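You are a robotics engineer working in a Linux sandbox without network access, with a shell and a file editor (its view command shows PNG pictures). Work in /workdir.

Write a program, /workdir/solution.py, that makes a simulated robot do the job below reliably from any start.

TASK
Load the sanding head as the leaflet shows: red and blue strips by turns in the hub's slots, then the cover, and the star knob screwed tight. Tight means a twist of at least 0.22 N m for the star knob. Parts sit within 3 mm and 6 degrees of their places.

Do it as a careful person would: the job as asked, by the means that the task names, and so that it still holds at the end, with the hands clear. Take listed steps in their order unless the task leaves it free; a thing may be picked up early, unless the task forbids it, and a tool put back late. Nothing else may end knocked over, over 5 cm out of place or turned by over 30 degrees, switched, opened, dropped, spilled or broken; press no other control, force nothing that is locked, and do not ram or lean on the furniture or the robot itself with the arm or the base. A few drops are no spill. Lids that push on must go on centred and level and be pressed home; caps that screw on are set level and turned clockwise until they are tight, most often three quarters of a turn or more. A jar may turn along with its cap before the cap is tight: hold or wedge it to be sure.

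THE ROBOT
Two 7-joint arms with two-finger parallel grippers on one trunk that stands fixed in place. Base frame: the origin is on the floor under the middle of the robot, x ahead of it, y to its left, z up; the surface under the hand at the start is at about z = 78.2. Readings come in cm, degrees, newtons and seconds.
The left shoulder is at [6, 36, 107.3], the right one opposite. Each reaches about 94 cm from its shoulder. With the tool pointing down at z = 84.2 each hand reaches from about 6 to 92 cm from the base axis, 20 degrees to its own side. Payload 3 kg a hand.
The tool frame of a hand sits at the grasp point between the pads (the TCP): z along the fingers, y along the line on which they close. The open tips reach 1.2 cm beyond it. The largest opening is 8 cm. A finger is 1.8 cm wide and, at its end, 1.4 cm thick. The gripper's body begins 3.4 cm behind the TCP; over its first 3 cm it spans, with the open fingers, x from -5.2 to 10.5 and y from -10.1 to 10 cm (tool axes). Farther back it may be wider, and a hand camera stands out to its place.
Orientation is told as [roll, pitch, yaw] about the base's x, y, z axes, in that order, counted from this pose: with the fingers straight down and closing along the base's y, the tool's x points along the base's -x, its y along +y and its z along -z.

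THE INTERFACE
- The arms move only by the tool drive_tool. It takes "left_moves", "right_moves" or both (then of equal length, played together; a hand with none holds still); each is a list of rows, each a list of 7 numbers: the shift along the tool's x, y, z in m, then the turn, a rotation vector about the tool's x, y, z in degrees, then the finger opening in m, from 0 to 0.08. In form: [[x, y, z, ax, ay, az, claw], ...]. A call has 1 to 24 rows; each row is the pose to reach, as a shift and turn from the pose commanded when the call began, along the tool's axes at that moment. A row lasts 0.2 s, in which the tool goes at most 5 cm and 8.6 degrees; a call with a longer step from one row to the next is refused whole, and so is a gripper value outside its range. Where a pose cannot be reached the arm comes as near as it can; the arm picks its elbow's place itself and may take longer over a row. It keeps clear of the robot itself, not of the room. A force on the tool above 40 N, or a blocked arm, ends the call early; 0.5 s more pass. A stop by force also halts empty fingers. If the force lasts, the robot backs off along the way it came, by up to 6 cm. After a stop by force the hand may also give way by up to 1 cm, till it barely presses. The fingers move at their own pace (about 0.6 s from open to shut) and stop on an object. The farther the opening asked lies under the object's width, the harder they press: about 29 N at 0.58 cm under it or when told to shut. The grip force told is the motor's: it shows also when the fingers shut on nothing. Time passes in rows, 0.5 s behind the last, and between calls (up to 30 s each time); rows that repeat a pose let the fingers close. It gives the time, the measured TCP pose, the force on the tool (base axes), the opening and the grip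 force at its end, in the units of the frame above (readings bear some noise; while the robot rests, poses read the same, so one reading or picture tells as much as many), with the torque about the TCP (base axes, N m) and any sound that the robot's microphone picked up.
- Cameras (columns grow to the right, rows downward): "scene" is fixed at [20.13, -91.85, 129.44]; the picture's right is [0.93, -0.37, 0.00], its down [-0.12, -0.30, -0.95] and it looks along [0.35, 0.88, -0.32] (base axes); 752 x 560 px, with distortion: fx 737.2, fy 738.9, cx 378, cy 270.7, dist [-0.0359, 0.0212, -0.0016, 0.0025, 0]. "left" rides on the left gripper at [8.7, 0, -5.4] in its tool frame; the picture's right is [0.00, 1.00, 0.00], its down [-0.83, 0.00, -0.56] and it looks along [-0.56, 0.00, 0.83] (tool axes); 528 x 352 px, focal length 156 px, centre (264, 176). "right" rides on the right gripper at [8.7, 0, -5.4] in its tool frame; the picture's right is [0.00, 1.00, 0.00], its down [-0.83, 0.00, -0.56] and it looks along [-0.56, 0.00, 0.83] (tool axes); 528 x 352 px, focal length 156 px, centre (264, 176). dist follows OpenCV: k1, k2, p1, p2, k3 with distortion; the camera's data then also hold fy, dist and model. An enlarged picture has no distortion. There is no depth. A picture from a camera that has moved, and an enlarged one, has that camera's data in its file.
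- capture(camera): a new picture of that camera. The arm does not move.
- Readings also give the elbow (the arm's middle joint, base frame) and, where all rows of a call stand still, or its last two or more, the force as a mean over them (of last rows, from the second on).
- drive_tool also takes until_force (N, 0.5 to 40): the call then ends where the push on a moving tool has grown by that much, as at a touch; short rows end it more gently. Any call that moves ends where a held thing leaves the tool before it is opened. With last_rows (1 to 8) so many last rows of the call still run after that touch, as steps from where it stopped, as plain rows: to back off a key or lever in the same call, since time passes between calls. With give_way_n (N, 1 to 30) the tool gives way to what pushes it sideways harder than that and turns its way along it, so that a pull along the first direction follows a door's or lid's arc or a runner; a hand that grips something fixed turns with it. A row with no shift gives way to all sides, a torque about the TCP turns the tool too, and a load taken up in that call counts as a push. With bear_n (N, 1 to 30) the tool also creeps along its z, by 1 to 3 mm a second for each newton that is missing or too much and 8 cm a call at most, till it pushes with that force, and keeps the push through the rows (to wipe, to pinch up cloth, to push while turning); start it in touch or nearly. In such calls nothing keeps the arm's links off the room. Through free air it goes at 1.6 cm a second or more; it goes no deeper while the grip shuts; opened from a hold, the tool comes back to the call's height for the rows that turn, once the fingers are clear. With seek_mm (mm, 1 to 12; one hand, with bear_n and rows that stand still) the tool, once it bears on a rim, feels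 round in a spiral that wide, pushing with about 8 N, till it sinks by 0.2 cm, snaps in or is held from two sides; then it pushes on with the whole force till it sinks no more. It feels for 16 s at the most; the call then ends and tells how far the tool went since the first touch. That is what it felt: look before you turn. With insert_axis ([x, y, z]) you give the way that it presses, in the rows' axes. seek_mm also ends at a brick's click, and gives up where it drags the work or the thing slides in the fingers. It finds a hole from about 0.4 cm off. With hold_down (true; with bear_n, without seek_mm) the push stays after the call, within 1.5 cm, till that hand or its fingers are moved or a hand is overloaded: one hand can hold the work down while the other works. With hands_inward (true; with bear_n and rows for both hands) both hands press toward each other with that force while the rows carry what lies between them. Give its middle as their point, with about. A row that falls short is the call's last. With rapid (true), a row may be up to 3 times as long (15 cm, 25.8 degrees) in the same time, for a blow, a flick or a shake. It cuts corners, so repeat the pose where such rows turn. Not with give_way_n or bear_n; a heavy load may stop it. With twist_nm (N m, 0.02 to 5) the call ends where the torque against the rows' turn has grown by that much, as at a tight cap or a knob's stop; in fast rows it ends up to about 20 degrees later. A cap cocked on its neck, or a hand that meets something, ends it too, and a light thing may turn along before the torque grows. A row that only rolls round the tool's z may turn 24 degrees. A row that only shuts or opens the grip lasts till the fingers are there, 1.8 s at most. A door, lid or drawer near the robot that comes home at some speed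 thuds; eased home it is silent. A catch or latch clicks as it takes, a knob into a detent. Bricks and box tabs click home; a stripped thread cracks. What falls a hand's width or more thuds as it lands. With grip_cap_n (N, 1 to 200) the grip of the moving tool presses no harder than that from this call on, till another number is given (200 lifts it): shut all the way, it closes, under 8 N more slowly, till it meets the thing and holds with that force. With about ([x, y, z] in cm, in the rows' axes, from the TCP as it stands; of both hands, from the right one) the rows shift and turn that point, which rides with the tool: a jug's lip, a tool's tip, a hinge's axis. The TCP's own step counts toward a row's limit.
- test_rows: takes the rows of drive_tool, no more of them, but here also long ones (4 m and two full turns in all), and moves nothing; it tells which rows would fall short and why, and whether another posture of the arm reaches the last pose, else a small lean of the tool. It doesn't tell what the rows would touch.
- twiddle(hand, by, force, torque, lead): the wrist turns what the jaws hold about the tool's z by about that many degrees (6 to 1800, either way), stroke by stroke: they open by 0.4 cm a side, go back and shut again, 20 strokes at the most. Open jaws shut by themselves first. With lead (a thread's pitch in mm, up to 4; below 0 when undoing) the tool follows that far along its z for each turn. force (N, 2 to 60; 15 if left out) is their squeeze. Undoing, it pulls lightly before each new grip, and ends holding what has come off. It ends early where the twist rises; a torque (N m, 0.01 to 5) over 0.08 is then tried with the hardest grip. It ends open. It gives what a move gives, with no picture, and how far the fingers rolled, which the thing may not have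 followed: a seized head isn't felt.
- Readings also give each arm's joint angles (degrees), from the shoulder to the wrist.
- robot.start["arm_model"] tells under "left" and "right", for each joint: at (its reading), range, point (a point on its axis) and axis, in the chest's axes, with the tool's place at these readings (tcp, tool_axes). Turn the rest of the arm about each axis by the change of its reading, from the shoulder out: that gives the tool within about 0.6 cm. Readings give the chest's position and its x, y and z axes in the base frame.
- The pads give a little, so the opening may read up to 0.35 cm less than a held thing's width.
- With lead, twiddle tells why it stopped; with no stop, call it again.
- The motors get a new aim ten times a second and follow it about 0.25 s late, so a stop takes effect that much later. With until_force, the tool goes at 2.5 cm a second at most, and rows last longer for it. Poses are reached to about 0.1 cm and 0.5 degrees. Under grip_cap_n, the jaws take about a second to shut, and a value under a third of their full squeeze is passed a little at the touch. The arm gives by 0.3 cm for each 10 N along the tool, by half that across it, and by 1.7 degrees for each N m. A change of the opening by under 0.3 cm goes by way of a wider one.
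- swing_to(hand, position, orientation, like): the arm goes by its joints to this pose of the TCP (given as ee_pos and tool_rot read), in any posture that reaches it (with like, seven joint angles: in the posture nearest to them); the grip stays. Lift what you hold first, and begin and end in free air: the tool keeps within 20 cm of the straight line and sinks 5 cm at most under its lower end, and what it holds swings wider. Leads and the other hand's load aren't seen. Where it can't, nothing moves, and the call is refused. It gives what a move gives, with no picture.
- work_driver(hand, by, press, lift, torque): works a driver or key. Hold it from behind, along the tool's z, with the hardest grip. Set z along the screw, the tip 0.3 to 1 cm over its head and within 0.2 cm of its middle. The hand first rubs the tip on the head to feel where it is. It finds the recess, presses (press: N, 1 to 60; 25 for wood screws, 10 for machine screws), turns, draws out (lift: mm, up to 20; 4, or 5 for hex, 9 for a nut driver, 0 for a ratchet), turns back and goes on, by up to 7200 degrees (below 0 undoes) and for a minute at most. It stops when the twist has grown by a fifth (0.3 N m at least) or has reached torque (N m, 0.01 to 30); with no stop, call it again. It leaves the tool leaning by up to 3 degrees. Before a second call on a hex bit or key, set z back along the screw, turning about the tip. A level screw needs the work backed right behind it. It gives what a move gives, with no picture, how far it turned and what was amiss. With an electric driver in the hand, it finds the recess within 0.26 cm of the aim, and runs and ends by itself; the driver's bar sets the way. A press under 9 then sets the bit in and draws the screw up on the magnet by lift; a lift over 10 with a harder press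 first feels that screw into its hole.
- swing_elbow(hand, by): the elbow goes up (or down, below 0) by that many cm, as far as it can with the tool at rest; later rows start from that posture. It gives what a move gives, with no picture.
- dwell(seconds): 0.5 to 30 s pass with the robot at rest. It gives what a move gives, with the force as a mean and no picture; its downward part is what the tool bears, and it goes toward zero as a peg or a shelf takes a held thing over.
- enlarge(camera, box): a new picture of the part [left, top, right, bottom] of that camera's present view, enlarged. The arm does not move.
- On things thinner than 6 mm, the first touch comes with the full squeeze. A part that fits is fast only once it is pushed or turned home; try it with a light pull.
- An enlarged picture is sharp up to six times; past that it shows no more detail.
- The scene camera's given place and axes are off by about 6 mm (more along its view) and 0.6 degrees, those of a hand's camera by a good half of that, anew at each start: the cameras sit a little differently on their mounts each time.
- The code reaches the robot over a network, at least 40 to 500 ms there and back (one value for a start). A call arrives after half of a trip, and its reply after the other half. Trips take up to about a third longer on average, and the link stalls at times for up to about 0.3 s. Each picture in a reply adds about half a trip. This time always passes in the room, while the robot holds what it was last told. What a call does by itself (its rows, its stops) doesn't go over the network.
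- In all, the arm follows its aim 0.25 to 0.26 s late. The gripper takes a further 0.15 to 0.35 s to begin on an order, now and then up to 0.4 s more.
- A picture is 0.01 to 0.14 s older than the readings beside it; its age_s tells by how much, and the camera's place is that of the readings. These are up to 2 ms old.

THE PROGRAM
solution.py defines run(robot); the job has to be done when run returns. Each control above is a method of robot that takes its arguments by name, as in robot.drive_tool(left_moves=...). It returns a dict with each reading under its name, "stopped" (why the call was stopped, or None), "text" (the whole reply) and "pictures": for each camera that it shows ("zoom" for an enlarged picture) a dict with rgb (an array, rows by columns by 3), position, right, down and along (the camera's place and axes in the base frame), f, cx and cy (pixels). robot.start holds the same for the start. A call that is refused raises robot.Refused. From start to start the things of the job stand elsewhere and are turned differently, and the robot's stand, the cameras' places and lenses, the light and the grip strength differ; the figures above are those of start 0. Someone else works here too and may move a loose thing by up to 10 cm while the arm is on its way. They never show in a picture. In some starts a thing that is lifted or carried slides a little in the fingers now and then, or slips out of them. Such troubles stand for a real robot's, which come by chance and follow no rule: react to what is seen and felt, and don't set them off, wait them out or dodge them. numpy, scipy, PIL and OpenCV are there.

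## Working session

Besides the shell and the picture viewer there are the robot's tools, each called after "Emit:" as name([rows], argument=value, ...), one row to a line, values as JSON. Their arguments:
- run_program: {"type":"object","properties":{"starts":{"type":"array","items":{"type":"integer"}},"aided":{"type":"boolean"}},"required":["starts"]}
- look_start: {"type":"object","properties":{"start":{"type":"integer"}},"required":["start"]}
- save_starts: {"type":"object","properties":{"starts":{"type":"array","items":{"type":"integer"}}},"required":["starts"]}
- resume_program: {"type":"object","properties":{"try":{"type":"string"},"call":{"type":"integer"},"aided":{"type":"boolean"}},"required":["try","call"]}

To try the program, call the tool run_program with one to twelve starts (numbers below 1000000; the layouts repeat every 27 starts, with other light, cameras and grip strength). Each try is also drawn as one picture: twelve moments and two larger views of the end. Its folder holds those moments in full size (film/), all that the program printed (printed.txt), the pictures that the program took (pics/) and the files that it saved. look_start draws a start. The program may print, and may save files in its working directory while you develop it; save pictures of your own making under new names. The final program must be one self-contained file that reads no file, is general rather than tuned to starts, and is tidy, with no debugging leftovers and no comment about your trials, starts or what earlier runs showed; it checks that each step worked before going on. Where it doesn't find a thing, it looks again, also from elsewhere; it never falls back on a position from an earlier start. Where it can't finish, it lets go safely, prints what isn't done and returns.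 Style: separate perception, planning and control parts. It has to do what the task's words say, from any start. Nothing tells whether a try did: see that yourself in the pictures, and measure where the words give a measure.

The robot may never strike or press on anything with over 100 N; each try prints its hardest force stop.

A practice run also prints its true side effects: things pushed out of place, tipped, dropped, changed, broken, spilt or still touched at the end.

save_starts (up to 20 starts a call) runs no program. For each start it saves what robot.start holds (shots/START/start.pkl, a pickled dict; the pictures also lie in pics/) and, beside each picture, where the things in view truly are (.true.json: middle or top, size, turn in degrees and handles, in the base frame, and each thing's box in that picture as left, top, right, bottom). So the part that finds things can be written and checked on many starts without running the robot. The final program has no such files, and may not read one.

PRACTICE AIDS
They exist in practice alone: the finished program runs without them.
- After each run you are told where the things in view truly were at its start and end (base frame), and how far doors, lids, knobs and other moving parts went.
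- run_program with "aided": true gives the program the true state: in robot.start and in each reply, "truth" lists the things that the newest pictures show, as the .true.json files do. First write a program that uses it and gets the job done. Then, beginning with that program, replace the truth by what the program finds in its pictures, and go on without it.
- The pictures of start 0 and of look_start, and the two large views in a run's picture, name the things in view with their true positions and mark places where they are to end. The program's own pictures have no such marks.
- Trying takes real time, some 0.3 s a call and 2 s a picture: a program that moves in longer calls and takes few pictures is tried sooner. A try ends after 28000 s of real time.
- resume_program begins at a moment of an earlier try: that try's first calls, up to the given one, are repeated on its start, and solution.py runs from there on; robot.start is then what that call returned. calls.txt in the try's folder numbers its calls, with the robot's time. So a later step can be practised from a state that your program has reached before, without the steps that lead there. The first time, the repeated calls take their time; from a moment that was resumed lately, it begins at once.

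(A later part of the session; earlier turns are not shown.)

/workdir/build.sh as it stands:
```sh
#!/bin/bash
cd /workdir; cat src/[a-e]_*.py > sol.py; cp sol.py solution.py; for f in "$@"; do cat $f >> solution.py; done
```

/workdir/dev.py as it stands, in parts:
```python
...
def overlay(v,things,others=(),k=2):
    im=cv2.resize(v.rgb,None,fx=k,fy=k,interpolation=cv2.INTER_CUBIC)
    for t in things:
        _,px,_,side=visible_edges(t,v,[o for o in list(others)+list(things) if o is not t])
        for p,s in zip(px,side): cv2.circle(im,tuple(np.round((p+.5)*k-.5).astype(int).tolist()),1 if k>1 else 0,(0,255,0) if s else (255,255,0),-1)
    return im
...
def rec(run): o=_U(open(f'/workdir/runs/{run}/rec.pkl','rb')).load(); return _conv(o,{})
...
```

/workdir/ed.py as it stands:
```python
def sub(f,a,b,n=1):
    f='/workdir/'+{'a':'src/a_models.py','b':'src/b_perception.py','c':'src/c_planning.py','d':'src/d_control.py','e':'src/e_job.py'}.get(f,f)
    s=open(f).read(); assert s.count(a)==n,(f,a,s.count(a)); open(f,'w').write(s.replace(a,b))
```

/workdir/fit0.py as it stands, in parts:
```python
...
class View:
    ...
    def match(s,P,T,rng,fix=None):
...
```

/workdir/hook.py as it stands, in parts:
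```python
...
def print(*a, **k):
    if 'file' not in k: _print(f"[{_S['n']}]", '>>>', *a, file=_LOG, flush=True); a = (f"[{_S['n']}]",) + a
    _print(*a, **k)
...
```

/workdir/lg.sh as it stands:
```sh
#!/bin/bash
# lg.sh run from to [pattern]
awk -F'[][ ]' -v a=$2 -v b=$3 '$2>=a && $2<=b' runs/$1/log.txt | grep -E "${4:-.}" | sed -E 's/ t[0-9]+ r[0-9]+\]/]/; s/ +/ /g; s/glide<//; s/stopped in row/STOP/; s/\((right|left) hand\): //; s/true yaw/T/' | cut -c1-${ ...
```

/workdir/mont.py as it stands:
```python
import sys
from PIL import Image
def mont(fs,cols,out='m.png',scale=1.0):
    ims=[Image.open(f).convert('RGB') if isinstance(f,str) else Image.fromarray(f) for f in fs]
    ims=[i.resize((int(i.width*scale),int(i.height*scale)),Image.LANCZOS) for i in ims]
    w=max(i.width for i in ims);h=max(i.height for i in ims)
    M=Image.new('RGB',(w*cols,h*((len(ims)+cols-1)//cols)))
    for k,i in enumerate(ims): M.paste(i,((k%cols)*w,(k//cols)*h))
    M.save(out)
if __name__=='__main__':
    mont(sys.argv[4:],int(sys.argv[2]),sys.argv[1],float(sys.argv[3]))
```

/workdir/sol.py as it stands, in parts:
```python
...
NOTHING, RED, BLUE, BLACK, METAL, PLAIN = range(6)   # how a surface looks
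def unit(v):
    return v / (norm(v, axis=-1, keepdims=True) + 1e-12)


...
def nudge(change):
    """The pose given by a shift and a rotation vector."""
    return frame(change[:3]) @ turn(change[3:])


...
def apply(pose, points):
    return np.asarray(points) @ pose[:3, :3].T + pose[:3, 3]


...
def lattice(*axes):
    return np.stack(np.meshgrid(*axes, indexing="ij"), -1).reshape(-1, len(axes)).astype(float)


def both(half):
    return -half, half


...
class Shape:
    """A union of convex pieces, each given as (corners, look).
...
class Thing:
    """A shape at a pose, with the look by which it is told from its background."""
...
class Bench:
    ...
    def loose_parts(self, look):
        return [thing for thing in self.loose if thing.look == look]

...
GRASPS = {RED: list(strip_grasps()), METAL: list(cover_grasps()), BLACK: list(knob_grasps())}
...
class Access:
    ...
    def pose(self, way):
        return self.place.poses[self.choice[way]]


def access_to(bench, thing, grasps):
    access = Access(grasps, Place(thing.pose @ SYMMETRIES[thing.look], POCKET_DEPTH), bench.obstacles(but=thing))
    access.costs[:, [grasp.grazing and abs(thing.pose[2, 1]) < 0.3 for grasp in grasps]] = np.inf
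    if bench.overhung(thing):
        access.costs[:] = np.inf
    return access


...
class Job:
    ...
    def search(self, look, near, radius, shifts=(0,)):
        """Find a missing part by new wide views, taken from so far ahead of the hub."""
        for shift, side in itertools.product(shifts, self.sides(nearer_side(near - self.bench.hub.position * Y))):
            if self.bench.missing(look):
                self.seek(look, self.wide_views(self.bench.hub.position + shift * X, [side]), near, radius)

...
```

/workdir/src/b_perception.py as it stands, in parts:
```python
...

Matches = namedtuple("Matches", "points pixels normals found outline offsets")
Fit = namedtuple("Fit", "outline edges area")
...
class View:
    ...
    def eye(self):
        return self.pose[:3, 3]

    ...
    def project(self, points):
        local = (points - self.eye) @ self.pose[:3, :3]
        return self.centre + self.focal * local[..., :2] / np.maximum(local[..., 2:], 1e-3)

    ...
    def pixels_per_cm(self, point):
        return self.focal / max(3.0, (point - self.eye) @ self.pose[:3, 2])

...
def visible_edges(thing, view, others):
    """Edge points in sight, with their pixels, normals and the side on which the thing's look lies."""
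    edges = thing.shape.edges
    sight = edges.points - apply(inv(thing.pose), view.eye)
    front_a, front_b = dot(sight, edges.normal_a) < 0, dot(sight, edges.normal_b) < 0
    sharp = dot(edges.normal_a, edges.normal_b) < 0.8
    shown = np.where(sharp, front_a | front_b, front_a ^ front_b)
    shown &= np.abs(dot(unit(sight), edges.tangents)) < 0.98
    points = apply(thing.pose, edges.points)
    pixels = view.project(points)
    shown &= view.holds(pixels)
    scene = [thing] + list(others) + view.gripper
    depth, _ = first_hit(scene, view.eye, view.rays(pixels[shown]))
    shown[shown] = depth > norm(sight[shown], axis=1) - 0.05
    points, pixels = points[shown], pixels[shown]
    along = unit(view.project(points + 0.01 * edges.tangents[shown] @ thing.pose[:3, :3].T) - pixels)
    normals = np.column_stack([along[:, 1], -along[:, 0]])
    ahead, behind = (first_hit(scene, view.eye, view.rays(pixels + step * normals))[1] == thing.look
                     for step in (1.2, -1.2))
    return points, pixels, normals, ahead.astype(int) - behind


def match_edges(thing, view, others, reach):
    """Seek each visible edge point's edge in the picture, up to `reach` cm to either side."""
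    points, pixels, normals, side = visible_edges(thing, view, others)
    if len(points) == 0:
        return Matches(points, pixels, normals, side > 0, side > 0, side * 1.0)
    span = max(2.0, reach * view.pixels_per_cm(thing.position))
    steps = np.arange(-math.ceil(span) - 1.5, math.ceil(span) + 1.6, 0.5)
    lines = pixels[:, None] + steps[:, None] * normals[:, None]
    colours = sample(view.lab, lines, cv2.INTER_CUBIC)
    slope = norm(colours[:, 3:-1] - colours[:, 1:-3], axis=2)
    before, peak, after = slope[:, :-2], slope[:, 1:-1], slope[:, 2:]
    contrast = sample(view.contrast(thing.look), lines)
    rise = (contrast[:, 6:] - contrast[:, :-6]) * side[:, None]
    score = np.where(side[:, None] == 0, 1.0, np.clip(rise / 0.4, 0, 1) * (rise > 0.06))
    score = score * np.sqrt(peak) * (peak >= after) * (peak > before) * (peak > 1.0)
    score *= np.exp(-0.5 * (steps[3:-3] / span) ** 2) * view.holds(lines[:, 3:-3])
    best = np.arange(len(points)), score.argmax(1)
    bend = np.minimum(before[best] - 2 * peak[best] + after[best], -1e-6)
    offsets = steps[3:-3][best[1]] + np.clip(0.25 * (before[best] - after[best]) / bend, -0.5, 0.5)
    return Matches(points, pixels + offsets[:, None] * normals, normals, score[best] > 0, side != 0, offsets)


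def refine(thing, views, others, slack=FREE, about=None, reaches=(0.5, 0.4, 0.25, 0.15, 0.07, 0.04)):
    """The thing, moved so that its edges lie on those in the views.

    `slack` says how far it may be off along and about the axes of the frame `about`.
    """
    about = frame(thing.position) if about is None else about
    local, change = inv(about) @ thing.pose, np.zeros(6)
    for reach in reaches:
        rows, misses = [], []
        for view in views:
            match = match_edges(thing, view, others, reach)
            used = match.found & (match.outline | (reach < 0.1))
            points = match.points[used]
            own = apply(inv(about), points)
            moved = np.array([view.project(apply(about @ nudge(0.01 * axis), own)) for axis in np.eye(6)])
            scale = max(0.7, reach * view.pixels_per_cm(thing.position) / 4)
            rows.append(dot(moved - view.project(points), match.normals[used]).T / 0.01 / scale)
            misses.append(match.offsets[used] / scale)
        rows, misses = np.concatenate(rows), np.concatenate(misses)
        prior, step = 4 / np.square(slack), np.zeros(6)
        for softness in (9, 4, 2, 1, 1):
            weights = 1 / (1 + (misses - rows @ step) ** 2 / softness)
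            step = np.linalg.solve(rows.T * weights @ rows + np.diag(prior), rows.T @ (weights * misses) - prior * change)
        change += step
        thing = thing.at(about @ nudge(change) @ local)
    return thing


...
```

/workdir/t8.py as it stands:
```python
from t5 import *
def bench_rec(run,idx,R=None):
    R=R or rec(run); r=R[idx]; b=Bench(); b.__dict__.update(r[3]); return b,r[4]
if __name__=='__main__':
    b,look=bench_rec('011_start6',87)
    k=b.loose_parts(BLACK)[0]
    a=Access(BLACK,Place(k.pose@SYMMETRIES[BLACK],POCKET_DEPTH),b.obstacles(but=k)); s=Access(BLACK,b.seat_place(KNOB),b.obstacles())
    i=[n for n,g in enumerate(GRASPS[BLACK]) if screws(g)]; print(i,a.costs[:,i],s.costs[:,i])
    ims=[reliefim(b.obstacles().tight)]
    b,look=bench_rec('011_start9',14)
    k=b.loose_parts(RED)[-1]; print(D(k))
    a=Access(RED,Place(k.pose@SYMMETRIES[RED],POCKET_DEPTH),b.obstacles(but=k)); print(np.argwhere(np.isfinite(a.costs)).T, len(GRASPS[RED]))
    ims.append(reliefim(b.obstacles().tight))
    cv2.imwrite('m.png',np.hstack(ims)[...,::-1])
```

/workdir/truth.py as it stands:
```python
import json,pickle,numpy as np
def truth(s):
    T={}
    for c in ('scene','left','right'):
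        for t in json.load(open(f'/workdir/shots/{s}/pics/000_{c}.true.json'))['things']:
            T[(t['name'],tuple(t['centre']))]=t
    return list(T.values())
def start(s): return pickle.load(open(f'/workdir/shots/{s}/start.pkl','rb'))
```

```bash
cd /workdir && ls runs/017_start27 runs/017_start43; for r in 31 34 36 40 41 44 48; do echo == $r; W=170 ./lg.sh 017_start$r 0 400 '>>> Set|PLAN.*star|PLAN.*DRAG'; done; W=190 ./lg.sh 017_start48 190 206 | tail -9; cat > t9.py <<'E'
from t8 import *
b,look=bench_rec('017_start48',82)
th=b.loose_parts(BLUE)[0]; print(th.pose)
g=GRASPS[BLUE]; a=access_to(b,th,g)
for s in (0,1): print([(int(k),g[k].width,round(float(a.costs[s,k]),1)) for k in np.flatnonzero(np.isfinite(a.costs[s]))])
E
python t9.py
```

```text
runs/017_start27:
log.txt
pics
printed.txt
solution.py

runs/017_start43:
log.txt
pics
printed.txt
solution.py
== 31
[215] PLAN #87 right w3.5 c0.0 star [ 67.26 -17.93 80.36] yaw -148.6 tilt 0.5 -> 11 lean 9/10 spare 17.2/3.2 roll -44/50 4s
== 34
[222] PLAN #86 right w4.0 c1.0 star [ 58.69 -35.55 79.73] yaw -1.6 tilt 60.0 -> 11 lean 15/45 spare 26.9/18.5 roll -73/-30 1s
== 36
[224] PLAN #87 right w3.5 c0.0 star [ 64.71 -20.06 80.37] yaw -115.2 tilt 0.5 -> 11 lean 5/5 spare 21.1/8.6 roll 57/49 1s
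== 40
[232] PLAN #87 right w4.0 c1.0 star [ 64.09 -32.28 79.7 ] yaw 17.1 tilt 58.5 -> 11 lean 8/50 spare 21.0/16.3 roll 108/-67 0s
== 41
[224] PLAN #91 DRAG right star [ 81.69 -24.65 79.49] yaw 152.4 tilt 0.6 by [-4.33 2.5 0. ] lean 0 2s
[236] PLAN #96 right w3.5 c0.0 star [ 77.36 -22.23 79.47] yaw 32.5 tilt 0.6 -> 11 lean 6/5 spare 7.3/1.4 roll -31/-114 0s
== 44
[220] PLAN #86 right w4.0 c1.0 star [ 76.62 -38.67 79.95] yaw 10.5 tilt 90.3 -> star [52.41 -8. 80.07] yaw 0.0 tilt 90.0 lean 10/10 spare 10.3/24.4 roll -47/-1 2s
[233] PLAN #90 right w4.0 c1.0 star [52.41 -8. 80.07] yaw 0.0 tilt 90.0 -> 11 lean 30/60 spare 27.5/15.1 roll -75/-12 0s
== 48
[218] PLAN #72 DRAG right blue [83.52 -9.18 80.85] yaw 147.1 tilt 90.2 by [ 1.77 -1.77 0. ] lean 20 8s
[194] travel<close_views r 16 [79.14, 2.46, 93.91] e [ 0.01 -0.1 0.01] w 8.01 F [-0.4, -0.6, 0.5] M [0.0, -0.01, 0.01] q7 64 elb 116 
[196] travel<close_views r 21 [81.16, -1.1, 93.93] e [-0.12 0.1 0.02] w 8.01 F [-0.6, 0.5, -0.5] M [0.02, -0.01, 0.0] q7 -37 elb 116 
[198] travel<close_views r 21 [77.3, -3.02, 93.77] e [-0.02 -0.08 0.03] w 8.01 F [-0.2, -0.1, 0.3] M [0.02, -0.01, -0.01] q7 -138 elb 117 
[199] #65 track_hub hub [77.48 0.05 86.79] yaw -89.9 tilt 0.0 (1.00 1.00 1.00) moved 0.01 0.0 | err [-0.02 0.05 2.99] T -90.0 tilt 0
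[199] #66 check_seat blue [80.6 -4.24 88.08] yaw -52.8 tilt 0.1 (0.12 0.21 0.05) moved 0.23 1.1 | err [-1.9 -5.84 3.88] T 18.0 tilt 1
[200] travel<wide_views r 24 [79.32, -6.4, 101.27] e [-0.1 -0.14 0.07] w 8.01 F [0.5, -0.5, 0.7] M [-0.02, 0.03, -0.04] q7 -25 elb 123 
[201] travel<wide_views r 12 [80.6, -7.85, 101.19] e [ 0.12 0.1 -0.01] w 8.01 F [0.6, 0.6, -0.1] M [-0.02, 0.0, 0.02] q7 31 elb 125 
[203] travel<wide_views r 8 [80.55, -20.19, 101.07] e [ 0.07 -0.24 -0.13] w 8.01 F [0.1, 0.1, -0.1] M [0.02, 0.0, -0.01] q7 22 elb 128 
[205] travel<wide_views r 7 [80.26, -31.91, 101.36] e [-0.22 0.04 0.16] w 8.01 F [0.0, 1.1, 0.3] M [-0.02, -0.07, -0.01] q7 11 elb 130 
[[ -0.     0.9    0.44  85.19]
 [  0.     0.44  -0.9  -10.87]
 [ -1.    -0.    -0.    80.85]
 [  0.     0.     0.     1.  ]]
[]
[]
```

```bash
cd /workdir && for r in 27 28 32 35 43; do tail -n1 runs/017_start$r/log.txt | cut -c1-150; cat runs/017_start$r/printed.txt | tail -2; done; free -g; W=200 ./lg.sh 017_start48 176 193 | tail -18;  W=170 ./lg.sh 017_start48 0 200 'PLAN|>>>'
```

```text
[226 t614 r1630]     glide<rise<pick r 4 [58.22, -16.69, 83.77] e [-0.01 -0.01  0.04] w 3.5 F [0.2, 0.5, 0.1] M [0.0, 0.01, -0.01] q7 -104 elb 131   
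[129 t377 r552]     glide<insert<put r 2 [72.4, -11.76, 91.81] e [ 0.03 -0.03  0.04] w 5.14 F [0.7, -0.3, -0.8] M [0.0, 0.01, -0.01] q7 -57 elb 124   
[274 t784 r2188]   #90 recognise
[172] Setback: the blue strip slipped out of the fingers.
[137 t333 r503]     glide<withdraw<let_go r 5 [70.88, -4.83, 89.97] e [-0.02 -0.17 -0.35] w 1.74 F [0.2, -0.8, -0.3] M [0.0, -0.03, 0.0] q7 -79 elb 12
[161 t398 r578]     glide<rise<pick l 4 [79.55, 6.33, 85.68] e [ 0.01  0.03 -0.04] w 0.61 F [0.4, 0.2, -0.4] M [0.02, 0.02, 0.0] q7 -57 elb 110   
               total        used        free      shared  buff/cache   available
Mem:               3           0           3           0           0           3
Swap:              0           0           0
[177] travel<park l 5 [42.09, 49.69, 104.11] e [ 0.09 -0.31 -0.09] w 1.72 F [0.7, 0.2, -0.1] M [-0.02, -0.01, 0.01] q7 -19 elb 131 
[178] raise_elbow<park<engage l 0 [42.08, 49.72, 104.14] e w 1.72 F [-0.1, 0.3, 0.1] M [-0.03, 0.02, 0.01] q7 5 elb 139 SHORT 
[179] travel<transfer r 24 [85.4, -19.92, 91.55] e [-0.14 -0.32 0.18] w 6.1 F [0.0, -0.3, 0.5] M [-0.05, -0.02, 0.04] q7 18 elb 118 
[180] travel<transfer r 2 [85.62, -19.36, 87.92] e [ 0.08 0.24 -0.19] w 6.1 F [-0.7, 0.3, 0.7] M [0.02, 0.01, -0.01] q7 18 elb 116 
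[181] #61 sight blue [ 85.53 -19.59 81.59] yaw -87.7 tilt 0.0 (0.98 0.91 1.00) moved 0.03 0.2 | err [ 0.03 0.11 -0.01] T -87.0 tilt 0
[182] feel<close_on<pick r 14 [85.67, -19.48, 83.57] e [ 0.14 0.11 -0.07] w 6.1 F [0.4, 0.0, 0.5] M [-0.01, 0.0, -0.02] q7 18 elb 114 
[183] open_to<close_on<pick r 1 [85.66, -19.49, 83.56] e [-0.01 -0.01 -0.01] w 5.13 F [-0.7, -1.0, 0.5] M [0.01, 0.0, -0.06] q7 18 elb 114 
[184] rise<pick r 4 [85.38, -19.53, 85.86] e [-0.28 -0.04 -0.1 ] w 5.13 F [0.4, 0.2, -0.6] M [-0.02, 0.01, 0.0] q7 18 elb 116 
[185] travel<put r 11 [80.62, -4.34, 92.53] e [-0.07 -0.06 0.31] w 5.13 F [-0.1, -0.5, -0.4] M [0.02, 0.01, 0.02] q7 -5 elb 119 
[186] #62 track_load blue [80.53 -4.32 90.52] yaw -53.8 tilt 0.2 (0.94 0.96 0.96) moved 0.08 0.5 | err [0.03 0.08 0.02] T -54.0 tilt 1
[186] #63 track_hub hub [77.49 0.05 86.81] yaw -89.9 tilt 0.0 (0.99 0.99 1.00) moved 0.12 0.1 | err [-0.01 0.05 3.01] T -90.0 tilt 0
[187] insert<put r 2 [80.7, -4.12, 91.53] e [-0.06 0.12 -0.07] w 5.13 F [-0.2, 0.1, 0.1] M [-0.01, 0.0, -0.02] q7 -4 elb 118 
[188] feel<lower<insert r 12 [80.93, -4.34, 91.24] e [ 0.17 -0.1 2.41] w 5.13 F [-0.2, 1.2, 0.1] M [0.0, -0.04, -0.03] q7 -5 elb 117 STOP 7 the force on the to 
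[189] insert<put<transfer r 2 [81.16, -5.05, 88.16] e [ 0.23 -0.71 -3.08] w 5.13 F [-0.2, -0.3, 1.0] M [0.04, 0.04, -0.01] q7 -6 elb 116 STOP 2 it sank and bears a 
[190] feel<lower<insert r 1 [81.16, -5.05, 88.16] e [0. 0. 0.] w 5.13 F [-0.2, 0.0, 0.8] M [0.04, -0.01, -0.02] q7 -6 elb 116 
[191] open_to<let_go<transfer r 1 [81.16, -5.06, 88.16] e [ 0. -0.01 0. ] w 6.15 F [-0.3, -0.1, 0.6] M [0.02, 0.0, 0.0] q7 -6 elb 116 
[192] withdraw<let_go r 5 [81.3, -5.09, 92.56] e [ 0.13 -0.02 -0.1 ] w 6.15 F [-0.1, -0.1, 0.4] M [0.03, -0.01, 0.01] q7 -6 elb 118 
[193] #64 check_seat blue [80.65 -4.27 88.98] yaw -56.2 tilt 0.2 (0.12 0.23 0.10) moved 0.08 2.2 | err [-1.85 -5.87 4.78] T 18.0 tilt 1
[56] PLAN #18 right w0.7 c0.0 red [ 71.77 -20.18 81.57] yaw -88.1 tilt 0.1 -> 8 lean 0/0 spare 13.1/6.3 roll -34/55 13s
[70] PLAN #23 right w0.7 c0.0 red [ 76.37 -19.98 81.57] yaw -87.3 tilt 0.2 -> 6 lean 0/0 spare 8.6/1.4 roll -35/130 2s
[83] PLAN #28 right w0.7 c0.0 red [ 80.97 -19.79 81.57] yaw -87.6 tilt 0.2 -> 0 lean 5/5 spare 4.3/3.7 roll -40/-26 2s
[98] PLAN #33 left w0.7 c0.0 red [69.57 13.59 81.56] yaw -90.2 tilt 0.2 -> 4 lean 15/15 spare 14.4/0.6 roll 45/-131 1s
[113] PLAN #38 left w0.7 c0.0 red [83.33 13.8 81.55] yaw -89.0 tilt 0.1 -> 2 lean 20/20 spare 1.7/1.3 roll 42/-56 1s
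[132] PLAN #45 right w0.7 c0.0 blue [ 67.21 -20.39 81.55] yaw -88.6 tilt 0.1 -> 9 lean 0/0 spare 17.6/5.7 roll -32/16 1s
[146] PLAN #50 left w0.7 c0.0 blue [74.08 13.67 81.58] yaw -89.2 tilt 0.1 -> 5 lean 5/5 spare 9.4/2.4 roll -149/19 1s
[162] PLAN #55 left w0.7 c0.0 blue [78.73 13.73 81.55] yaw -89.2 tilt 0.4 -> 3 lean 20/20 spare 6.1/1.2 roll 46/-98 2s
[175] PLAN #60 right w5.2 c3.0 blue [ 85.55 -19.6 81.56] yaw -87.6 tilt 0.2 -> 1 lean 10/10 spare 2.8/3.1 roll 56/30 1s
```

```bash
cd /workdir && (dmesg 2>/dev/null | grep -i -E "killed|oom" | tail -5); cat runs/01[67]*/log.txt | grep -c "feel<lower<insert"; grep -h -B1 " insert<put<" runs/01[67]*/log.txt | grep -v "^--" | sed -E 's/ t[0-9]+ r[0-9]+\]/]/; s/ +/ /g; s/ M \[.*elb [0-9]+//; s/\((right|left) hand\): //; s/stopped in row//; s/feel<lower<insert/L/; s/insert<put<transfer/S/' | cut -c1-130 | head -50
```

```text
227
[85] L r 24 [77.59, -16.16, 90.85] e [ 0.07 -0.04 5.3 ] w 0.62 F [-0.3, -0.4, -0.4]  7 the force on the to 
[86] S r 2 [77.49, -15.79, 85.84] e [-0.1 0.37 -5.01] w 0.62 F [0.4, 0.7, 1.1]  2 it sank and bears a 
[106] L r 24 [74.05, -5.08, 90.96] e [ 0.06 -0.02 5.34] w 0.63 F [-0.1, -0.5, 1.0]  7 the force on the to 
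[107] S r 2 [74.15, -5.42, 85.91] e [ 0.1 -0.34 -5.05] w 0.63 F [-0.6, 0.2, 1.4]  2 it sank and bears a 
[126] L r 24 [83.29, -11.63, 90.96] e [0. 0.08 5.31] w 0.61 F [0.6, -0.2, 0.2]  8 the force on the to 
[127] S r 2 [82.96, -11.74, 85.9] e [-0.33 -0.11 -5.06] w 0.61 F [0.1, -0.5, 0.5]  2 it sank and bears a 
[201] L r 13 [80.85, -5.62, 91.24] e [ 0.02 -0.07 2.39] w 5.16 F [-0.3, -0.1, 0.4]  7 the force on the to 
[202] S r 2 [80.62, -5.69, 88.13] e [-0.23 -0.07 -3.11] w 5.16 F [-0.2, 0.6, -0.4]  2 it sank and bears a 
[220] L l 15 [79.86, 6.09, 84.45] e [ 0.12 -0.14 1.78] w 0.61 F [-0.1, 0.5, -0.7]  7 the force on the too 
[221] insert<put<put_back l 2 [79.62, 6.21, 83.03] e [-0.24 0.12 -1.42] w 0.61 F [0.1, -0.3, 0.6]  2 it sank and bears ag 
[379] L r 24 [83.19, -8.07, 90.77] e [ 0.11 -0.02 5.35] w 0.64 F [-0.5, -0.1, -0.1]  8 the force on the to 
[380] S r 2 [82.87, -8.25, 85.75] e [-0.32 -0.18 -5.02] w 0.64 F [0.9, -0.7, 0.4]  2 it sank and bears a 
[505] L l 13 [77.92, -4.48, 91.35] e [0.11 0.01 2.43] w 5.15 F [-1.0, -0.2, 0.9]  8 the force on the too 
[506] S l 2 [77.48, -4.63, 88.1] e [-0.44 -0.15 -3.25] w 5.15 F [0.5, -1.5, 1.1]  2 it sank and bears ag 
[526] L l 24 [72.04, -8.97, 90.93] e [ 0.07 -0.05 5.33] w 0.62 F [0.7, 0.5, 1.1]  8 the force on the too 
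[527] S l 2 [72.07, -9.01, 90.86] e [ 0.03 -0.04 -0.07] w 0.62 F [0.5, -5.4, 6.2] 
[535] L l 16 [79.77, 5.88, 84.59] e [-0.03 -0.2 1.73] w 0.62 F [0.4, -0.4, 0.8]  9 the force on the too 
[536] insert<put<put_back l 2 [79.84, 6.17, 83.23] e [ 0.07 0.29 -1.36] w 0.62 F [0.3, 0.0, 1.0]  2 it sank and bears ag 
[642] L r 14 [74.22, -14.57, 91.19] e [-0.03 -0.07 2.73] w 5.14 F [0.1, -0.7, 0.8]  6 the force on the to 
[643] S r 2 [74.27, -14.27, 88.13] e [ 0.05 0.3 -3.06] w 5.14 F [-0.6, 0.0, -0.2]  2 it sank and bears a 
[785] L r 24 [81.18, -14.71, 91.0] e [ 0.02 -0.05 5.38] w 0.61 F [-0.6, 0.5, 0.2]  8 the force on the to 
[786] S r 2 [80.92, -14.72, 85.93] e [-0.26 -0.01 -5.07] w 0.61 F [-0.2, 1.4, -0.6]  2 it sank and bears a 
[979] L r 14 [72.35, -8.23, 91.33] e [ 0.07 -0.05 2.81] w 5.17 F [-0.4, 0.0, 0.5]  6 the force on the to 
[980] S r 2 [72.46, -8.23, 88.16] e [ 0.11 0. -3.17] w 5.17 F [-0.3, 0.3, -0.3]  2 it sank and bears a 
[80] L r 24 [67.49, -5.96, 90.94] e [-0.12 -0.13 5.31] w 0.64 F [0.4, -0.3, 0.4]  7 the force on the to 
[81] S r 2 [67.53, -5.82, 85.92] e [ 0.04 0.14 -5.02] w 0.64 F [0.1, 0.6, 0.0]  2 it sank and bears a 
[127] L r 24 [63.94, 4.73, 91.04] e [-0.04 -0.04 5.31] w 0.61 F [-1.0, -0.1, -0.1]  7 the force on the to 
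[128] S r 2 [64.14, 4.63, 85.99] e [ 0.2 -0.1 -5.05] w 0.61 F [0.2, 0.4, 1.4]  2 it sank and bears a 
[248] L r 14 [67.79, 0.04, 91.44] e [0.11 0.04 1.37] w 3.5 F [0.4, 0.1, -0.2]  8 the force on the to 
[249] S r 2 [67.52, 0.05, 91.07] e [-0.27 0.01 -0.37] w 3.53 F [1.7, 0.4, 0.7]  2 it sank and bears a 
[81] L r 24 [61.94, -6.87, 91.64] e [0.08 0.01 5.29] w 0.59 F [-0.2, -0.2, 0.3]  7 the force on the to 
[82] S r 2 [62.07, -6.78, 86.59] e [ 0.13 0.09 -5.05] w 0.59 F [-0.7, 0.8, 1.2]  2 it sank and bears a 
[107] L r 24 [73.11, -6.76, 90.92] e [-0. 0. 5.31] w 0.64 F [0.3, 0.3, 0.0]  7 the force on the to 
[108] S r 2 [72.99, -6.76, 85.94] e [-0.12 0. -4.98] w 0.64 F [-0.5, -1.1, 1.7]  2 it sank and bears a 
[106] L l 24 [64.03, 14.78, 90.95] e [-0.02 0.02 5.29] w 0.61 F [-0.4, 0.0, 0.7]  7 the force on the too 
[107] S l 2 [64.15, 14.59, 85.89] e [ 0.12 -0.19 -5.06] w 0.61 F [0.0, -0.4, 1.3]  2 it sank and bears ag 
[66] L r 24 [77.55, -15.96, 90.92] e [-0.01 -0.06 5.24] w 0.62 F [0.8, 1.0, -0.3]  8 the force on the to 
[67] S r 2 [77.12, -16.18, 85.92] e [-0.43 -0.22 -5. ] w 0.63 F [-5.0, -3.6, 9.7] 
[101] L r 24 [82.8, -12.26, 91.05] e [ 0. -0.01 5.3 ] w 0.6 F [-1.1, -1.1, 0.2]  8 the force on the to 
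[102] S r 2 [82.67, -12.29, 85.97] e [-0.13 -0.03 -5.08] w 0.6 F [1.1, -1.4, 0.3]  2 it sank and bears a 
[84] L r 24 [72.57, -0.75, 90.54] e [-0.02 0.02 5.16] w 0.62 F [-0.1, -0.2, 1.0]  7 the force on the to 
[85] S r 2 [72.53, -0.76, 85.7] e [-0.04 -0.01 -4.84] w 0.62 F [0.1, 0.1, 1.0]  2 it sank and bears a 
[130] L r 23 [68.96, 10.07, 90.87] e [0.08 0.16 5.31] w 0.62 F [-0.8, -0.7, 0.7]  7 the force on the to 
[131] S r 2 [69.04, 9.87, 85.83] e [ 0.08 -0.2 -5.04] w 0.63 F [1.0, -0.4, 0.5]  2 it sank and bears a 
[145] L r 24 [69.29, 0.28, 90.86] e [ 0.12 -0.06 5.33] w 0.62 F [0.6, 0.1, 0.1]  7 the force on the to 
[146] S r 2 [69.16, 0.41, 85.83] e [-0.13 0.13 -5.03] w 0.62 F [-0.8, -0.5, 1.5]  2 it sank and bears a 
[213] L r 13 [75.79, 0.68, 91.01] e [ 0.1 -0.03 2.13] w 5.1 F [-1.1, 2.1, -0.3]  7 the force on the to 
[214] S r 2 [75.65, 0.27, 88.09] e [-0.14 -0.41 -2.92] w 5.12 F [-0.2, 1.0, 8.2] 
[89] L r 24 [73.1, -6.75, 90.99] e [-0.04 0.1 5.38] w 0.63 F [0.3, -0.1, 0.7]  7 the force on the to 
[90] S r 2 [72.88, -6.72, 85.92] e [-0.22 0.03 -5.07] w 0.63 F [-0.4, -0.5, 1.6]  2 it sank and bears a 
```

```bash
cd /workdir && cat > bias.py <<'E'
import re,sys,glob,numpy as np
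np.set_printoptions(precision=3,suppress=True)
V=lambda s:np.array(s.replace(',',' ').split(),float)
rows=[]
for pat in sys.argv[1:]:
  for f in sorted(glob.glob(f'runs/{pat}/log.txt')):
    if '016_start16' in f: continue
    cur=None
    for l in open(f):
        m=re.search(r'track_load\+? (red|blue) +\[(.*?)\] yaw (\S+) tilt (\S+).*err \[(.*?)\]',l)
        if m: a=np.radians(float(m[3])); cur=dict(R=np.array([[np.cos(a),np.sin(a)],[-np.sin(a),np.cos(a)]]),load=V(m[5])[:2]); continue
        if not cur: continue
        m=re.search(r'track_hub\+? hub .*err \[(.*?)\]',l)
        if m: cur['hub']=V(m[1])[:2]
        m=re.search(r'glide<insert<put \w \d+ \[(.*?)\] e \[(.*?)\]',l)
        if m: cur['home']=(V(m[1])-V(m[2]))[:2]; cur['e0']=V(m[2])[:2]
        m=re.search(r'feel<lower<insert \w \d+ \[(.*?)\] e \[(.*?)\]',l)
        if m and 'e1' not in cur: cur['e1']=V(m[2])[:2]; cur['hit']=V(m[2])[2]>1.8
        m=re.search(r'open_to<let_go<transfer \w \d+ \[(.*?)\]',l)
        if m:
            if 'hub' in cur and 'e1' in cur: R=cur['R']; rows.append([*R@cur['load'],*R@cur['hub'],*R@(cur['hub']-cur['load']),*R@cur['e0'],*R@cur['e1'],*R@(V(m[1])[:2]-cur['home']),cur['hit']])
            cur=None
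A=np.array(rows); print(len(A),'load r,t | hub r,t | aim err r,t | e0 | e1 | final | hit')
for s in (A,A[A[:,-1]>0],A[A[:,-1]==0]): print(s.mean(0)); print(s.std(0))
E
python bias.py '01[67]*'
```

```text
136 load r,t | hub r,t | aim err r,t | e0 | e1 | final | hit
[-0.048  0.011 -0.011  0.015  0.037  0.003  0.014  0.001 -0.011  0.001
 -0.023 -0.014  0.265]
[0.086 0.052 0.047 0.048 0.079 0.039 0.08  0.065 0.067 0.059 0.117 0.067
 0.441]
[-0.083  0.014  0.003  0.025  0.086  0.01  -0.001  0.005  0.01   0.021
 -0.043 -0.022  1.   ]
[0.098 0.054 0.057 0.05  0.084 0.038 0.079 0.067 0.079 0.085 0.201 0.091
 0.   ]
[-0.035  0.01  -0.016  0.011  0.019  0.001  0.019  0.    -0.018 -0.007
 -0.016 -0.011  0.   ]
[0.077 0.052 0.041 0.048 0.068 0.039 0.079 0.065 0.06  0.045 0.062 0.055
 0.   ]
```

```bash
cd /workdir && cat > t9.py <<'E'
from dev import *
import glob
rows=[]
for f in sorted(glob.glob('runs/01[67]*/rec.pkl')):
    run=f.split('/')[1]
    if run=='016_start16': continue
    for r in rec(run):
        if r[0]=='fit' and r[1] in('track_load','sight') and r[8].look in (RED,BLUE):
            g,t=r[3][0],r[8]; T=r[9]; T=T.get('things') if isinstance(T,dict) else T
            c=min((np.array(x['centre']) for x in T if 'strip' in x['name']),key=lambda c:norm(c-t.position))
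            R=t.pose[:3,:3].copy(); R[:,1:]*=np.sign(R[2,2]); eye=(r[4][0].eye-t.position)@R
            kind=2 if abs(eye[1])>abs(eye[0]) else int(eye[0]>0)
            if norm(c-t.position)<1: rows.append([r[1]=='sight',kind,*(g.position-c)@R,*(t.position-c)@R,np.degrees(R[2,0])])
A=np.array(rows); np.set_printoptions(precision=3)
for s in (0,1):
  for k in range(3): B=A[(A[:,0]==s)&(A[:,1]==k)][:,2:]; print('sight' if s else 'load',['cam@foot','cam@outer','cam@side'][k],len(B),B.mean(0),B.std(0))
E
python t9.py
```

```text
load cam@foot 40 [-0.004  0.013 -0.002  0.004  0.015  0.009 -0.224] [0.052 0.054 0.045 0.059 0.044 0.036 0.345]
load cam@outer 46 [ 0.027  0.009  0.008 -0.089 -0.003 -0.027 -0.288] [0.104 0.063 0.101 0.076 0.053 0.064 0.409]
load cam@side 14 [ 0.019  0.009  0.013 -0.02   0.035  0.004 -0.137] [0.067 0.054 0.035 0.039 0.043 0.04  0.44 ]
sight cam@foot 40 [ 0.006 -0.026 -0.037  0.012  0.011 -0.034 -0.074] [0.062 0.116 0.022 0.047 0.054 0.02  0.092]
sight cam@outer 46 [ 0.029  0.006 -0.033  0.023  0.006 -0.03  -0.228] [0.068 0.086 0.014 0.059 0.04  0.014 0.055]
sight cam@side 14 [-0.004  0.035 -0.047 -0.024 -0.004 -0.024 -0.   ] [0.055 0.099 0.021 0.055 0.039 0.017 0.072]
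```

```bash
cd /workdir && cat > t9.py <<'E'
from dev import *
import glob
ims=[]; keep=[]
for run in ('017_start31','017_start34','017_start36','017_start40','017_start44','016_start2'):
    for i,r in enumerate(rec(run)):
        if r[0]=='fit' and r[1] in('track_load',) and r[8].look in (RED,BLUE):
            g,t=r[3][0],r[8]; T=r[9]; T=T.get('things') if isinstance(T,dict) else T
            c=min((np.array(x['centre']) for x in T if 'strip' in x['name']),key=lambda c:norm(c-t.position))
            R=t.pose[:3,:3]; eye=(r[4][0].eye-t.position)@R; e=(t.position-c)@R; keep.append((run,i,r,c))
            if eye[0]>abs(eye[1]) and e[0]<-0.14:
                print(run,i,e,(g.position-c)@R,eye,np.degrees([R[2,0],g.pose[2,0]]),r[4][0].size,r[4][0].pixels_per_cm(t.position))
                if len(ims)<2:
                    v=r[4][0]; p=v.project(t.corners); lo,hi=np.maximum(p.min(0)-15,0).astype(int),(p.max(0)+15).astype(int)
                    im=overlay(v,[t],r[5],2)[2*lo[1]:2*hi[1],2*lo[0]:2*hi[0]]; ims.append(cv2.resize(im,(int(im.shape[1]*700/im.shape[0]),700)))
cv2.imwrite('m.png',np.hstack(ims)[...,::-1])
E
python t9.py
```

```text
017_start31 36 [-0.18 -0.02 -0.05] [-0.17  0.07 -0.01] [9.43 0.37 6.19] [-0.49 -0.07] [528 352] 42.114678252746366
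017_start34 35 [-0.18 -0.08  0.02] [ 0.01 -0.09 -0.  ] [ 8.51 -0.1   7.01] [ 0.01 -0.18] [528 352] 41.7161989816473
017_start34 65 [-0.15  0.07 -0.13] [-0.03  0.08 -0.12] [ 8.21 -0.24  8.01] [-1.02 -0.11] [528 352] 41.03736084179235
016_start2 30 [-0.17  0.08  0.03] [-0.11  0.15  0.07] [8.95 0.1  6.43] [0.02 0.05] [528 352] 41.28647318342959
```

View /workdir/m.png

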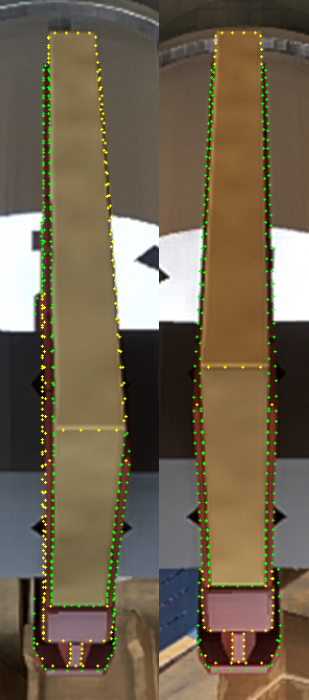

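```bash
cd /workdir && cat > t9.py <<'E'
from dev import *
import glob,sol
keep=[]
for f in sorted(glob.glob('runs/01[67]*/rec.pkl')):
    run=f.split('/')[1]
    if run=='016_start16': continue
    for r in rec(run):
        if r[0]=='fit' and r[1] in('track_load','sight') and r[8].look in (RED,BLUE):
            t=r[8]; T=r[9]; T=T.get('things') if isinstance(T,dict) else T
            c=min((np.array(x['centre']) for x in T if 'strip' in x['name']),key=lambda c:norm(c-t.position))
            if norm(c-t.position)<1 and (r[1]=='track_load' or len(keep)%3==0): keep.append((r,c))
def shape(colour,cx=2.59,cz=2.435,ch=0.0,cw=0.27,fw=0.335,fz=2.42):
    foot = [lattice((-2.6, -2.2), both(0.45), both(2.2)), lattice((-2.48, -2.32), both(0.33), both(2.45))]
    neck = [lattice((-2.3, -1.6), both(0.15), both(2.2)), lattice((-2.3, -1.6), both(0.06), both(2.45))]
    spine = lattice((-1.6, -0.7), both(0.35), both(2.45))
    flaps = [lattice((-0.7, 2.1), (cw * side, fw * side), both(fz)) for side in (-1, 1)]
    core = lattice((-0.7, cx), both(cw), both(cz))
    return Shape([(piece, colour) for piece in [np.concatenate(foot), np.concatenate(neck), spine] + flaps] + [(core, PLAIN)])
np.set_printoptions(precision=3)
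for kw in (dict(),dict(cz=2.40),dict(cx=2.56,cz=2.42),dict(cw=0.26),dict(cw=0.28),dict(fw=0.32),dict(fw=0.35)):
    S={k:shape(k,**kw) for k in (RED,BLUE)}; rows=[]
    for r,c in keep:
        g=r[3][0]; t=refine(Thing(S[g.look],g.pose,g.look),r[4],r[5],r[6],r[7])
        for v in r[4]: v.__dict__.pop('lab',0); v.__dict__.pop('tones',0)
        R=t.pose[:3,:3].copy(); R[:,1:]*=np.sign(R[2,2]); eye=(r[4][0].eye-t.position)@R
        rows.append([r[1]=='sight',2 if abs(eye[1])>abs(eye[0]) else int(eye[0]>0),*(t.position-c)@R,np.degrees(R[2,0])])
    A=np.array(rows); print(kw)
    for s in (0,1):
        print('  ',*[f"{B.mean(0)}±{B.std(0)[0]:.3f}" for k in range(3) for B in [A[(A[:,0]==s)&(A[:,1]==k)][:,[2,4,5]]]])
E
python t9.py
```

```text
{}
   [ 0.004  0.009 -0.224]±0.059 [-0.089 -0.027 -0.288]±0.076 [-0.02   0.004 -0.137]±0.039
   [ 0.007 -0.032 -0.083]±0.049 [ 0.028 -0.028 -0.213]±0.044 [-0.037 -0.027  0.029]±0.060
{'cz': 2.4}
   [-0.007  0.029 -0.19 ]±0.060 [-0.111 -0.03  -0.068]±0.084 [-0.02   0.015 -0.076]±0.040
   [ 0.015 -0.027 -0.036]±0.048 [ 0.018 -0.028 -0.163]±0.043 [-0.037 -0.016  0.028]±0.060
{'cx': 2.56, 'cz': 2.42}
   [-0.004  0.025 -0.21 ]±0.059 [-0.086 -0.023 -0.268]±0.087 [-0.017  0.015 -0.08 ]±0.039
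   [ 0.016 -0.029 -0.05 ]±0.048 [ 0.018 -0.03  -0.143]±0.046 [-0.029  0.     0.094]±0.062
{'cw': 0.26}
   [-0.006  0.02  -0.193]±0.058 [ 0.017  0.026 -0.078]±0.086 [-0.02   0.004 -0.137]±0.040
   [-0.002 -0.022 -0.092]±0.050 [ 0.055 -0.007 -0.143]±0.044 [-0.037 -0.023  0.031]±0.060
{'cw': 0.28}
   [ 0.014 -0.003 -0.302]±0.060 [-0.339 -0.147 -1.13 ]±0.070 [-0.021  0.007 -0.133]±0.039
   [ 0.009 -0.034 -0.088]±0.049 [ 0.008 -0.043 -0.217]±0.044 [-0.038 -0.027  0.014]±0.060
{'fw': 0.32}
   [ 0.007  0.004 -0.283]±0.059 [-0.048 -0.006 -0.226]±0.061 [-0.019  0.004 -0.141]±0.039
   [-0.002 -0.027 -0.108]±0.050 [ 0.04  -0.02  -0.235]±0.046 [-0.037 -0.028  0.033]±0.060
{'fw': 0.35}
   [ 0.007  0.005 -0.256]±0.058 [-0.23  -0.093 -0.739]±0.096 [-0.023  0.004 -0.147]±0.039
   [ 0.013 -0.04  -0.081]±0.048 [ 0.023 -0.033 -0.223]±0.044 [-0.04  -0.03   0.032]±0.060
```

```bash
cd /workdir && python - <<'E'
from ed import sub
sub('b','Matches = namedtuple("Matches", "points pixels normals found outline offsets")','Matches = namedtuple("Matches", "points outward pixels normals found outline offsets")')
sub('b','''    """Edge points in sight, with their pixels, normals and the side on which the thing's look lies."""''','''    """Edge points in sight and their outward directions; their pixels, normals and the side that has the look."""''')
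sub('b','''    return points, pixels, normals, ahead.astype(int) - behind''','''    outward = unit(edges.normal_a + edges.normal_b)[shown] @ thing.pose[:3, :3].T
    return points, outward, pixels, normals, ahead.astype(int) - behind''')
sub('b','''    points, pixels, normals, side = visible_edges(thing, view, others)''','''    points, outward, pixels, normals, side = visible_edges(thing, view, others)''')
sub('b','Matches(points, pixels, normals, side > 0','Matches(points, outward, pixels, normals, side > 0')
sub('b','return Matches(points, pixels + offsets','return Matches(points, outward, pixels + offsets')
sub('b','''    `slack` says how far it may be off along and about the axes of the frame `about`.
''','''    `slack` says how far it may be off along and about the axes of the frame `about`. Blur makes things look
    a hair thicker or thinner; that is a seventh unknown, lest it be taken for a change of distance.
''')
sub('b','''            moved = np.array([view.project(apply(about @ nudge(0.01 * axis), own)) for axis in np.eye(6)])
''','''            moved = [apply(about @ nudge(0.01 * axis), own) for axis in np.eye(6)]
            moved = view.project(np.array(moved + [points + 0.01 * match.outward[used]]))
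''')
sub('b','''        prior, step = 4 / np.square(slack), np.zeros(6)
''','''        prior, step = np.diag(4 / np.square([*slack, 0.05])), np.zeros(7)
''')
sub('b','''            step = np.linalg.solve(rows.T * weights @ rows + np.diag(prior), rows.T @ (weights * misses) - prior * change)
        change += step
''','''            step = np.linalg.solve(rows.T * weights @ rows + prior, rows.T @ (weights * misses) - prior[:, :6] @ change)
        change += step[:6]
''')
sub('dev.py','_,px,_,side=visible','_,_,px,_,side=visible')
sub('t9.py','(dict(),dict(cz=2.40),dict(cx=2.56,cz=2.42),dict(cw=0.26),dict(cw=0.28),dict(fw=0.32),dict(fw=0.35))','(dict(),dict(cw=0.26),dict(fw=0.32),dict(cw=0.265,fw=0.325),dict(cx=2.6,cz=2.45))')
E
./build.sh hook.py; python t9.py
```

```text
{}
   [ 0.032 -0.015 -0.192]±0.061 [-0.093 -0.029 -0.303]±0.082 [-0.017  0.014 -0.141]±0.039
   [ 0.015 -0.044 -0.096]±0.047 [ 0.024 -0.034 -0.21 ]±0.044 [-0.038 -0.033  0.025]±0.060
{'cw': 0.26}
   [ 0.015  0.002 -0.153]±0.060 [ 0.005  0.019 -0.083]±0.074 [-0.016  0.016 -0.14 ]±0.039
   [ 0.005 -0.031 -0.104]±0.048 [ 0.048 -0.016 -0.142]±0.044 [-0.037 -0.024  0.031]±0.060
{'fw': 0.32}
   [ 0.039 -0.026 -0.307]±0.061 [-0.07  -0.02  -0.234]±0.062 [-0.016  0.015 -0.148]±0.039
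   [ 0.009 -0.042 -0.121]±0.048 [ 0.034 -0.029 -0.22 ]±0.046 [-0.037 -0.03   0.021]±0.060
{'cw': 0.265, 'fw': 0.325}
   [ 0.024 -0.006 -0.162]±0.059 [-0.03   0.001 -0.161]±0.067 [-0.016  0.016 -0.144]±0.039
   [ 0.007 -0.036 -0.108]±0.047 [ 0.04  -0.023 -0.19 ]±0.044 [-0.037 -0.028  0.038]±0.060
{'cx': 2.6, 'cz': 2.45}
   [ 0.028 -0.018 -0.263]±0.058 [ 0.007  0.025 -0.259]±0.100 [-0.017  0.021 -0.139]±0.039
   [ 0.002 -0.046 -0.152]±0.051 [ 0.03  -0.034 -0.222]±0.044 [-0.04  -0.042  0.017]±0.060
```

```bash
cd /workdir && python - <<'E'
from ed import sub
R=lambda f,a,b:sub(f,b,a)
R('b','Matches = namedtuple("Matches", "points pixels normals found outline offsets")','Matches = namedtuple("Matches", "points outward pixels normals found outline offsets")')
R('b','''    """Edge points in sight, with their pixels, normals and the side on which the thing's look lies."""''','''    """Edge points in sight and their outward directions; their pixels, normals and the side that has the look."""''')
R('b','''    return points, pixels, normals, ahead.astype(int) - behind''','''    outward = unit(edges.normal_a + edges.normal_b)[shown] @ thing.pose[:3, :3].T
    return points, outward, pixels, normals, ahead.astype(int) - behind''')
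R('b','''    points, pixels, normals, side = visible_edges(thing, view, others)''','''    points, outward, pixels, normals, side = visible_edges(thing, view, others)''')
R('b','Matches(points, pixels, normals, side > 0','Matches(points, outward, pixels, normals, side > 0')
R('b','return Matches(points, pixels + offsets','return Matches(points, outward, pixels + offsets')
R('b','''    `slack` says how far it may be off along and about the axes of the frame `about`.
''','''    `slack` says how far it may be off along and about the axes of the frame `about`. Blur makes things look
    a hair thicker or thinner; that is a seventh unknown, lest it be taken for a change of distance.
''')
R('b','''            moved = np.array([view.project(apply(about @ nudge(0.01 * axis), own)) for axis in np.eye(6)])
''','''            moved = [apply(about @ nudge(0.01 * axis), own) for axis in np.eye(6)]
            moved = view.project(np.array(moved + [points + 0.01 * match.outward[used]]))
''')
R('b','''        prior, step = 4 / np.square(slack), np.zeros(6)
''','''        prior, step = np.diag(4 / np.square([*slack, 0.05])), np.zeros(7)
''')
R('b','''            step = np.linalg.solve(rows.T * weights @ rows + np.diag(prior), rows.T @ (weights * misses) - prior * change)
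        change += step
''','''            step = np.linalg.solve(rows.T * weights @ rows + prior, rows.T @ (weights * misses) - prior[:, :6] @ change)
        change += step[:6]
''')
R('dev.py','_,px,_,side=visible','_,_,px,_,side=visible')
sub('t9.py','(dict(),dict(cw=0.26),dict(fw=0.32),dict(cw=0.265,fw=0.325),dict(cx=2.6,cz=2.45))','(dict(cw=0.265,fw=0.325),dict(cw=0.265,fw=0.32),dict(cw=0.26,fw=0.32))')
sub('t9.py','np.degrees(R[2,0])])','(((t.position+g.position)/2-c)@R)[0]])')
sub('t9.py','{B.std(0)[0]:.3f}','{B.std(0)[[0,2]]}')
sub('t9.py','for s in (0,1):','for s in (0,):')
E
./build.sh hook.py; python t9.py
```

```text
{'cw': 0.265, 'fw': 0.325}
   [-0.002  0.016 -0.003]±[0.058 0.046] [-0.012  0.012  0.007]±[0.073 0.082] [-0.02   0.004 -0.   ]±[0.039 0.049]
{'cw': 0.265, 'fw': 0.32}
   [-0.002  0.016 -0.003]±[0.058 0.046] [-0.008  0.015  0.01 ]±[0.073 0.082] [-0.019  0.004 -0.   ]±[0.039 0.049]
{'cw': 0.26, 'fw': 0.32}
   [-0.007  0.022 -0.006]±[0.058 0.046] [0.086 0.059 0.057]±[0.089 0.089] [-0.019  0.005 -0.   ]±[0.039 0.049]
```

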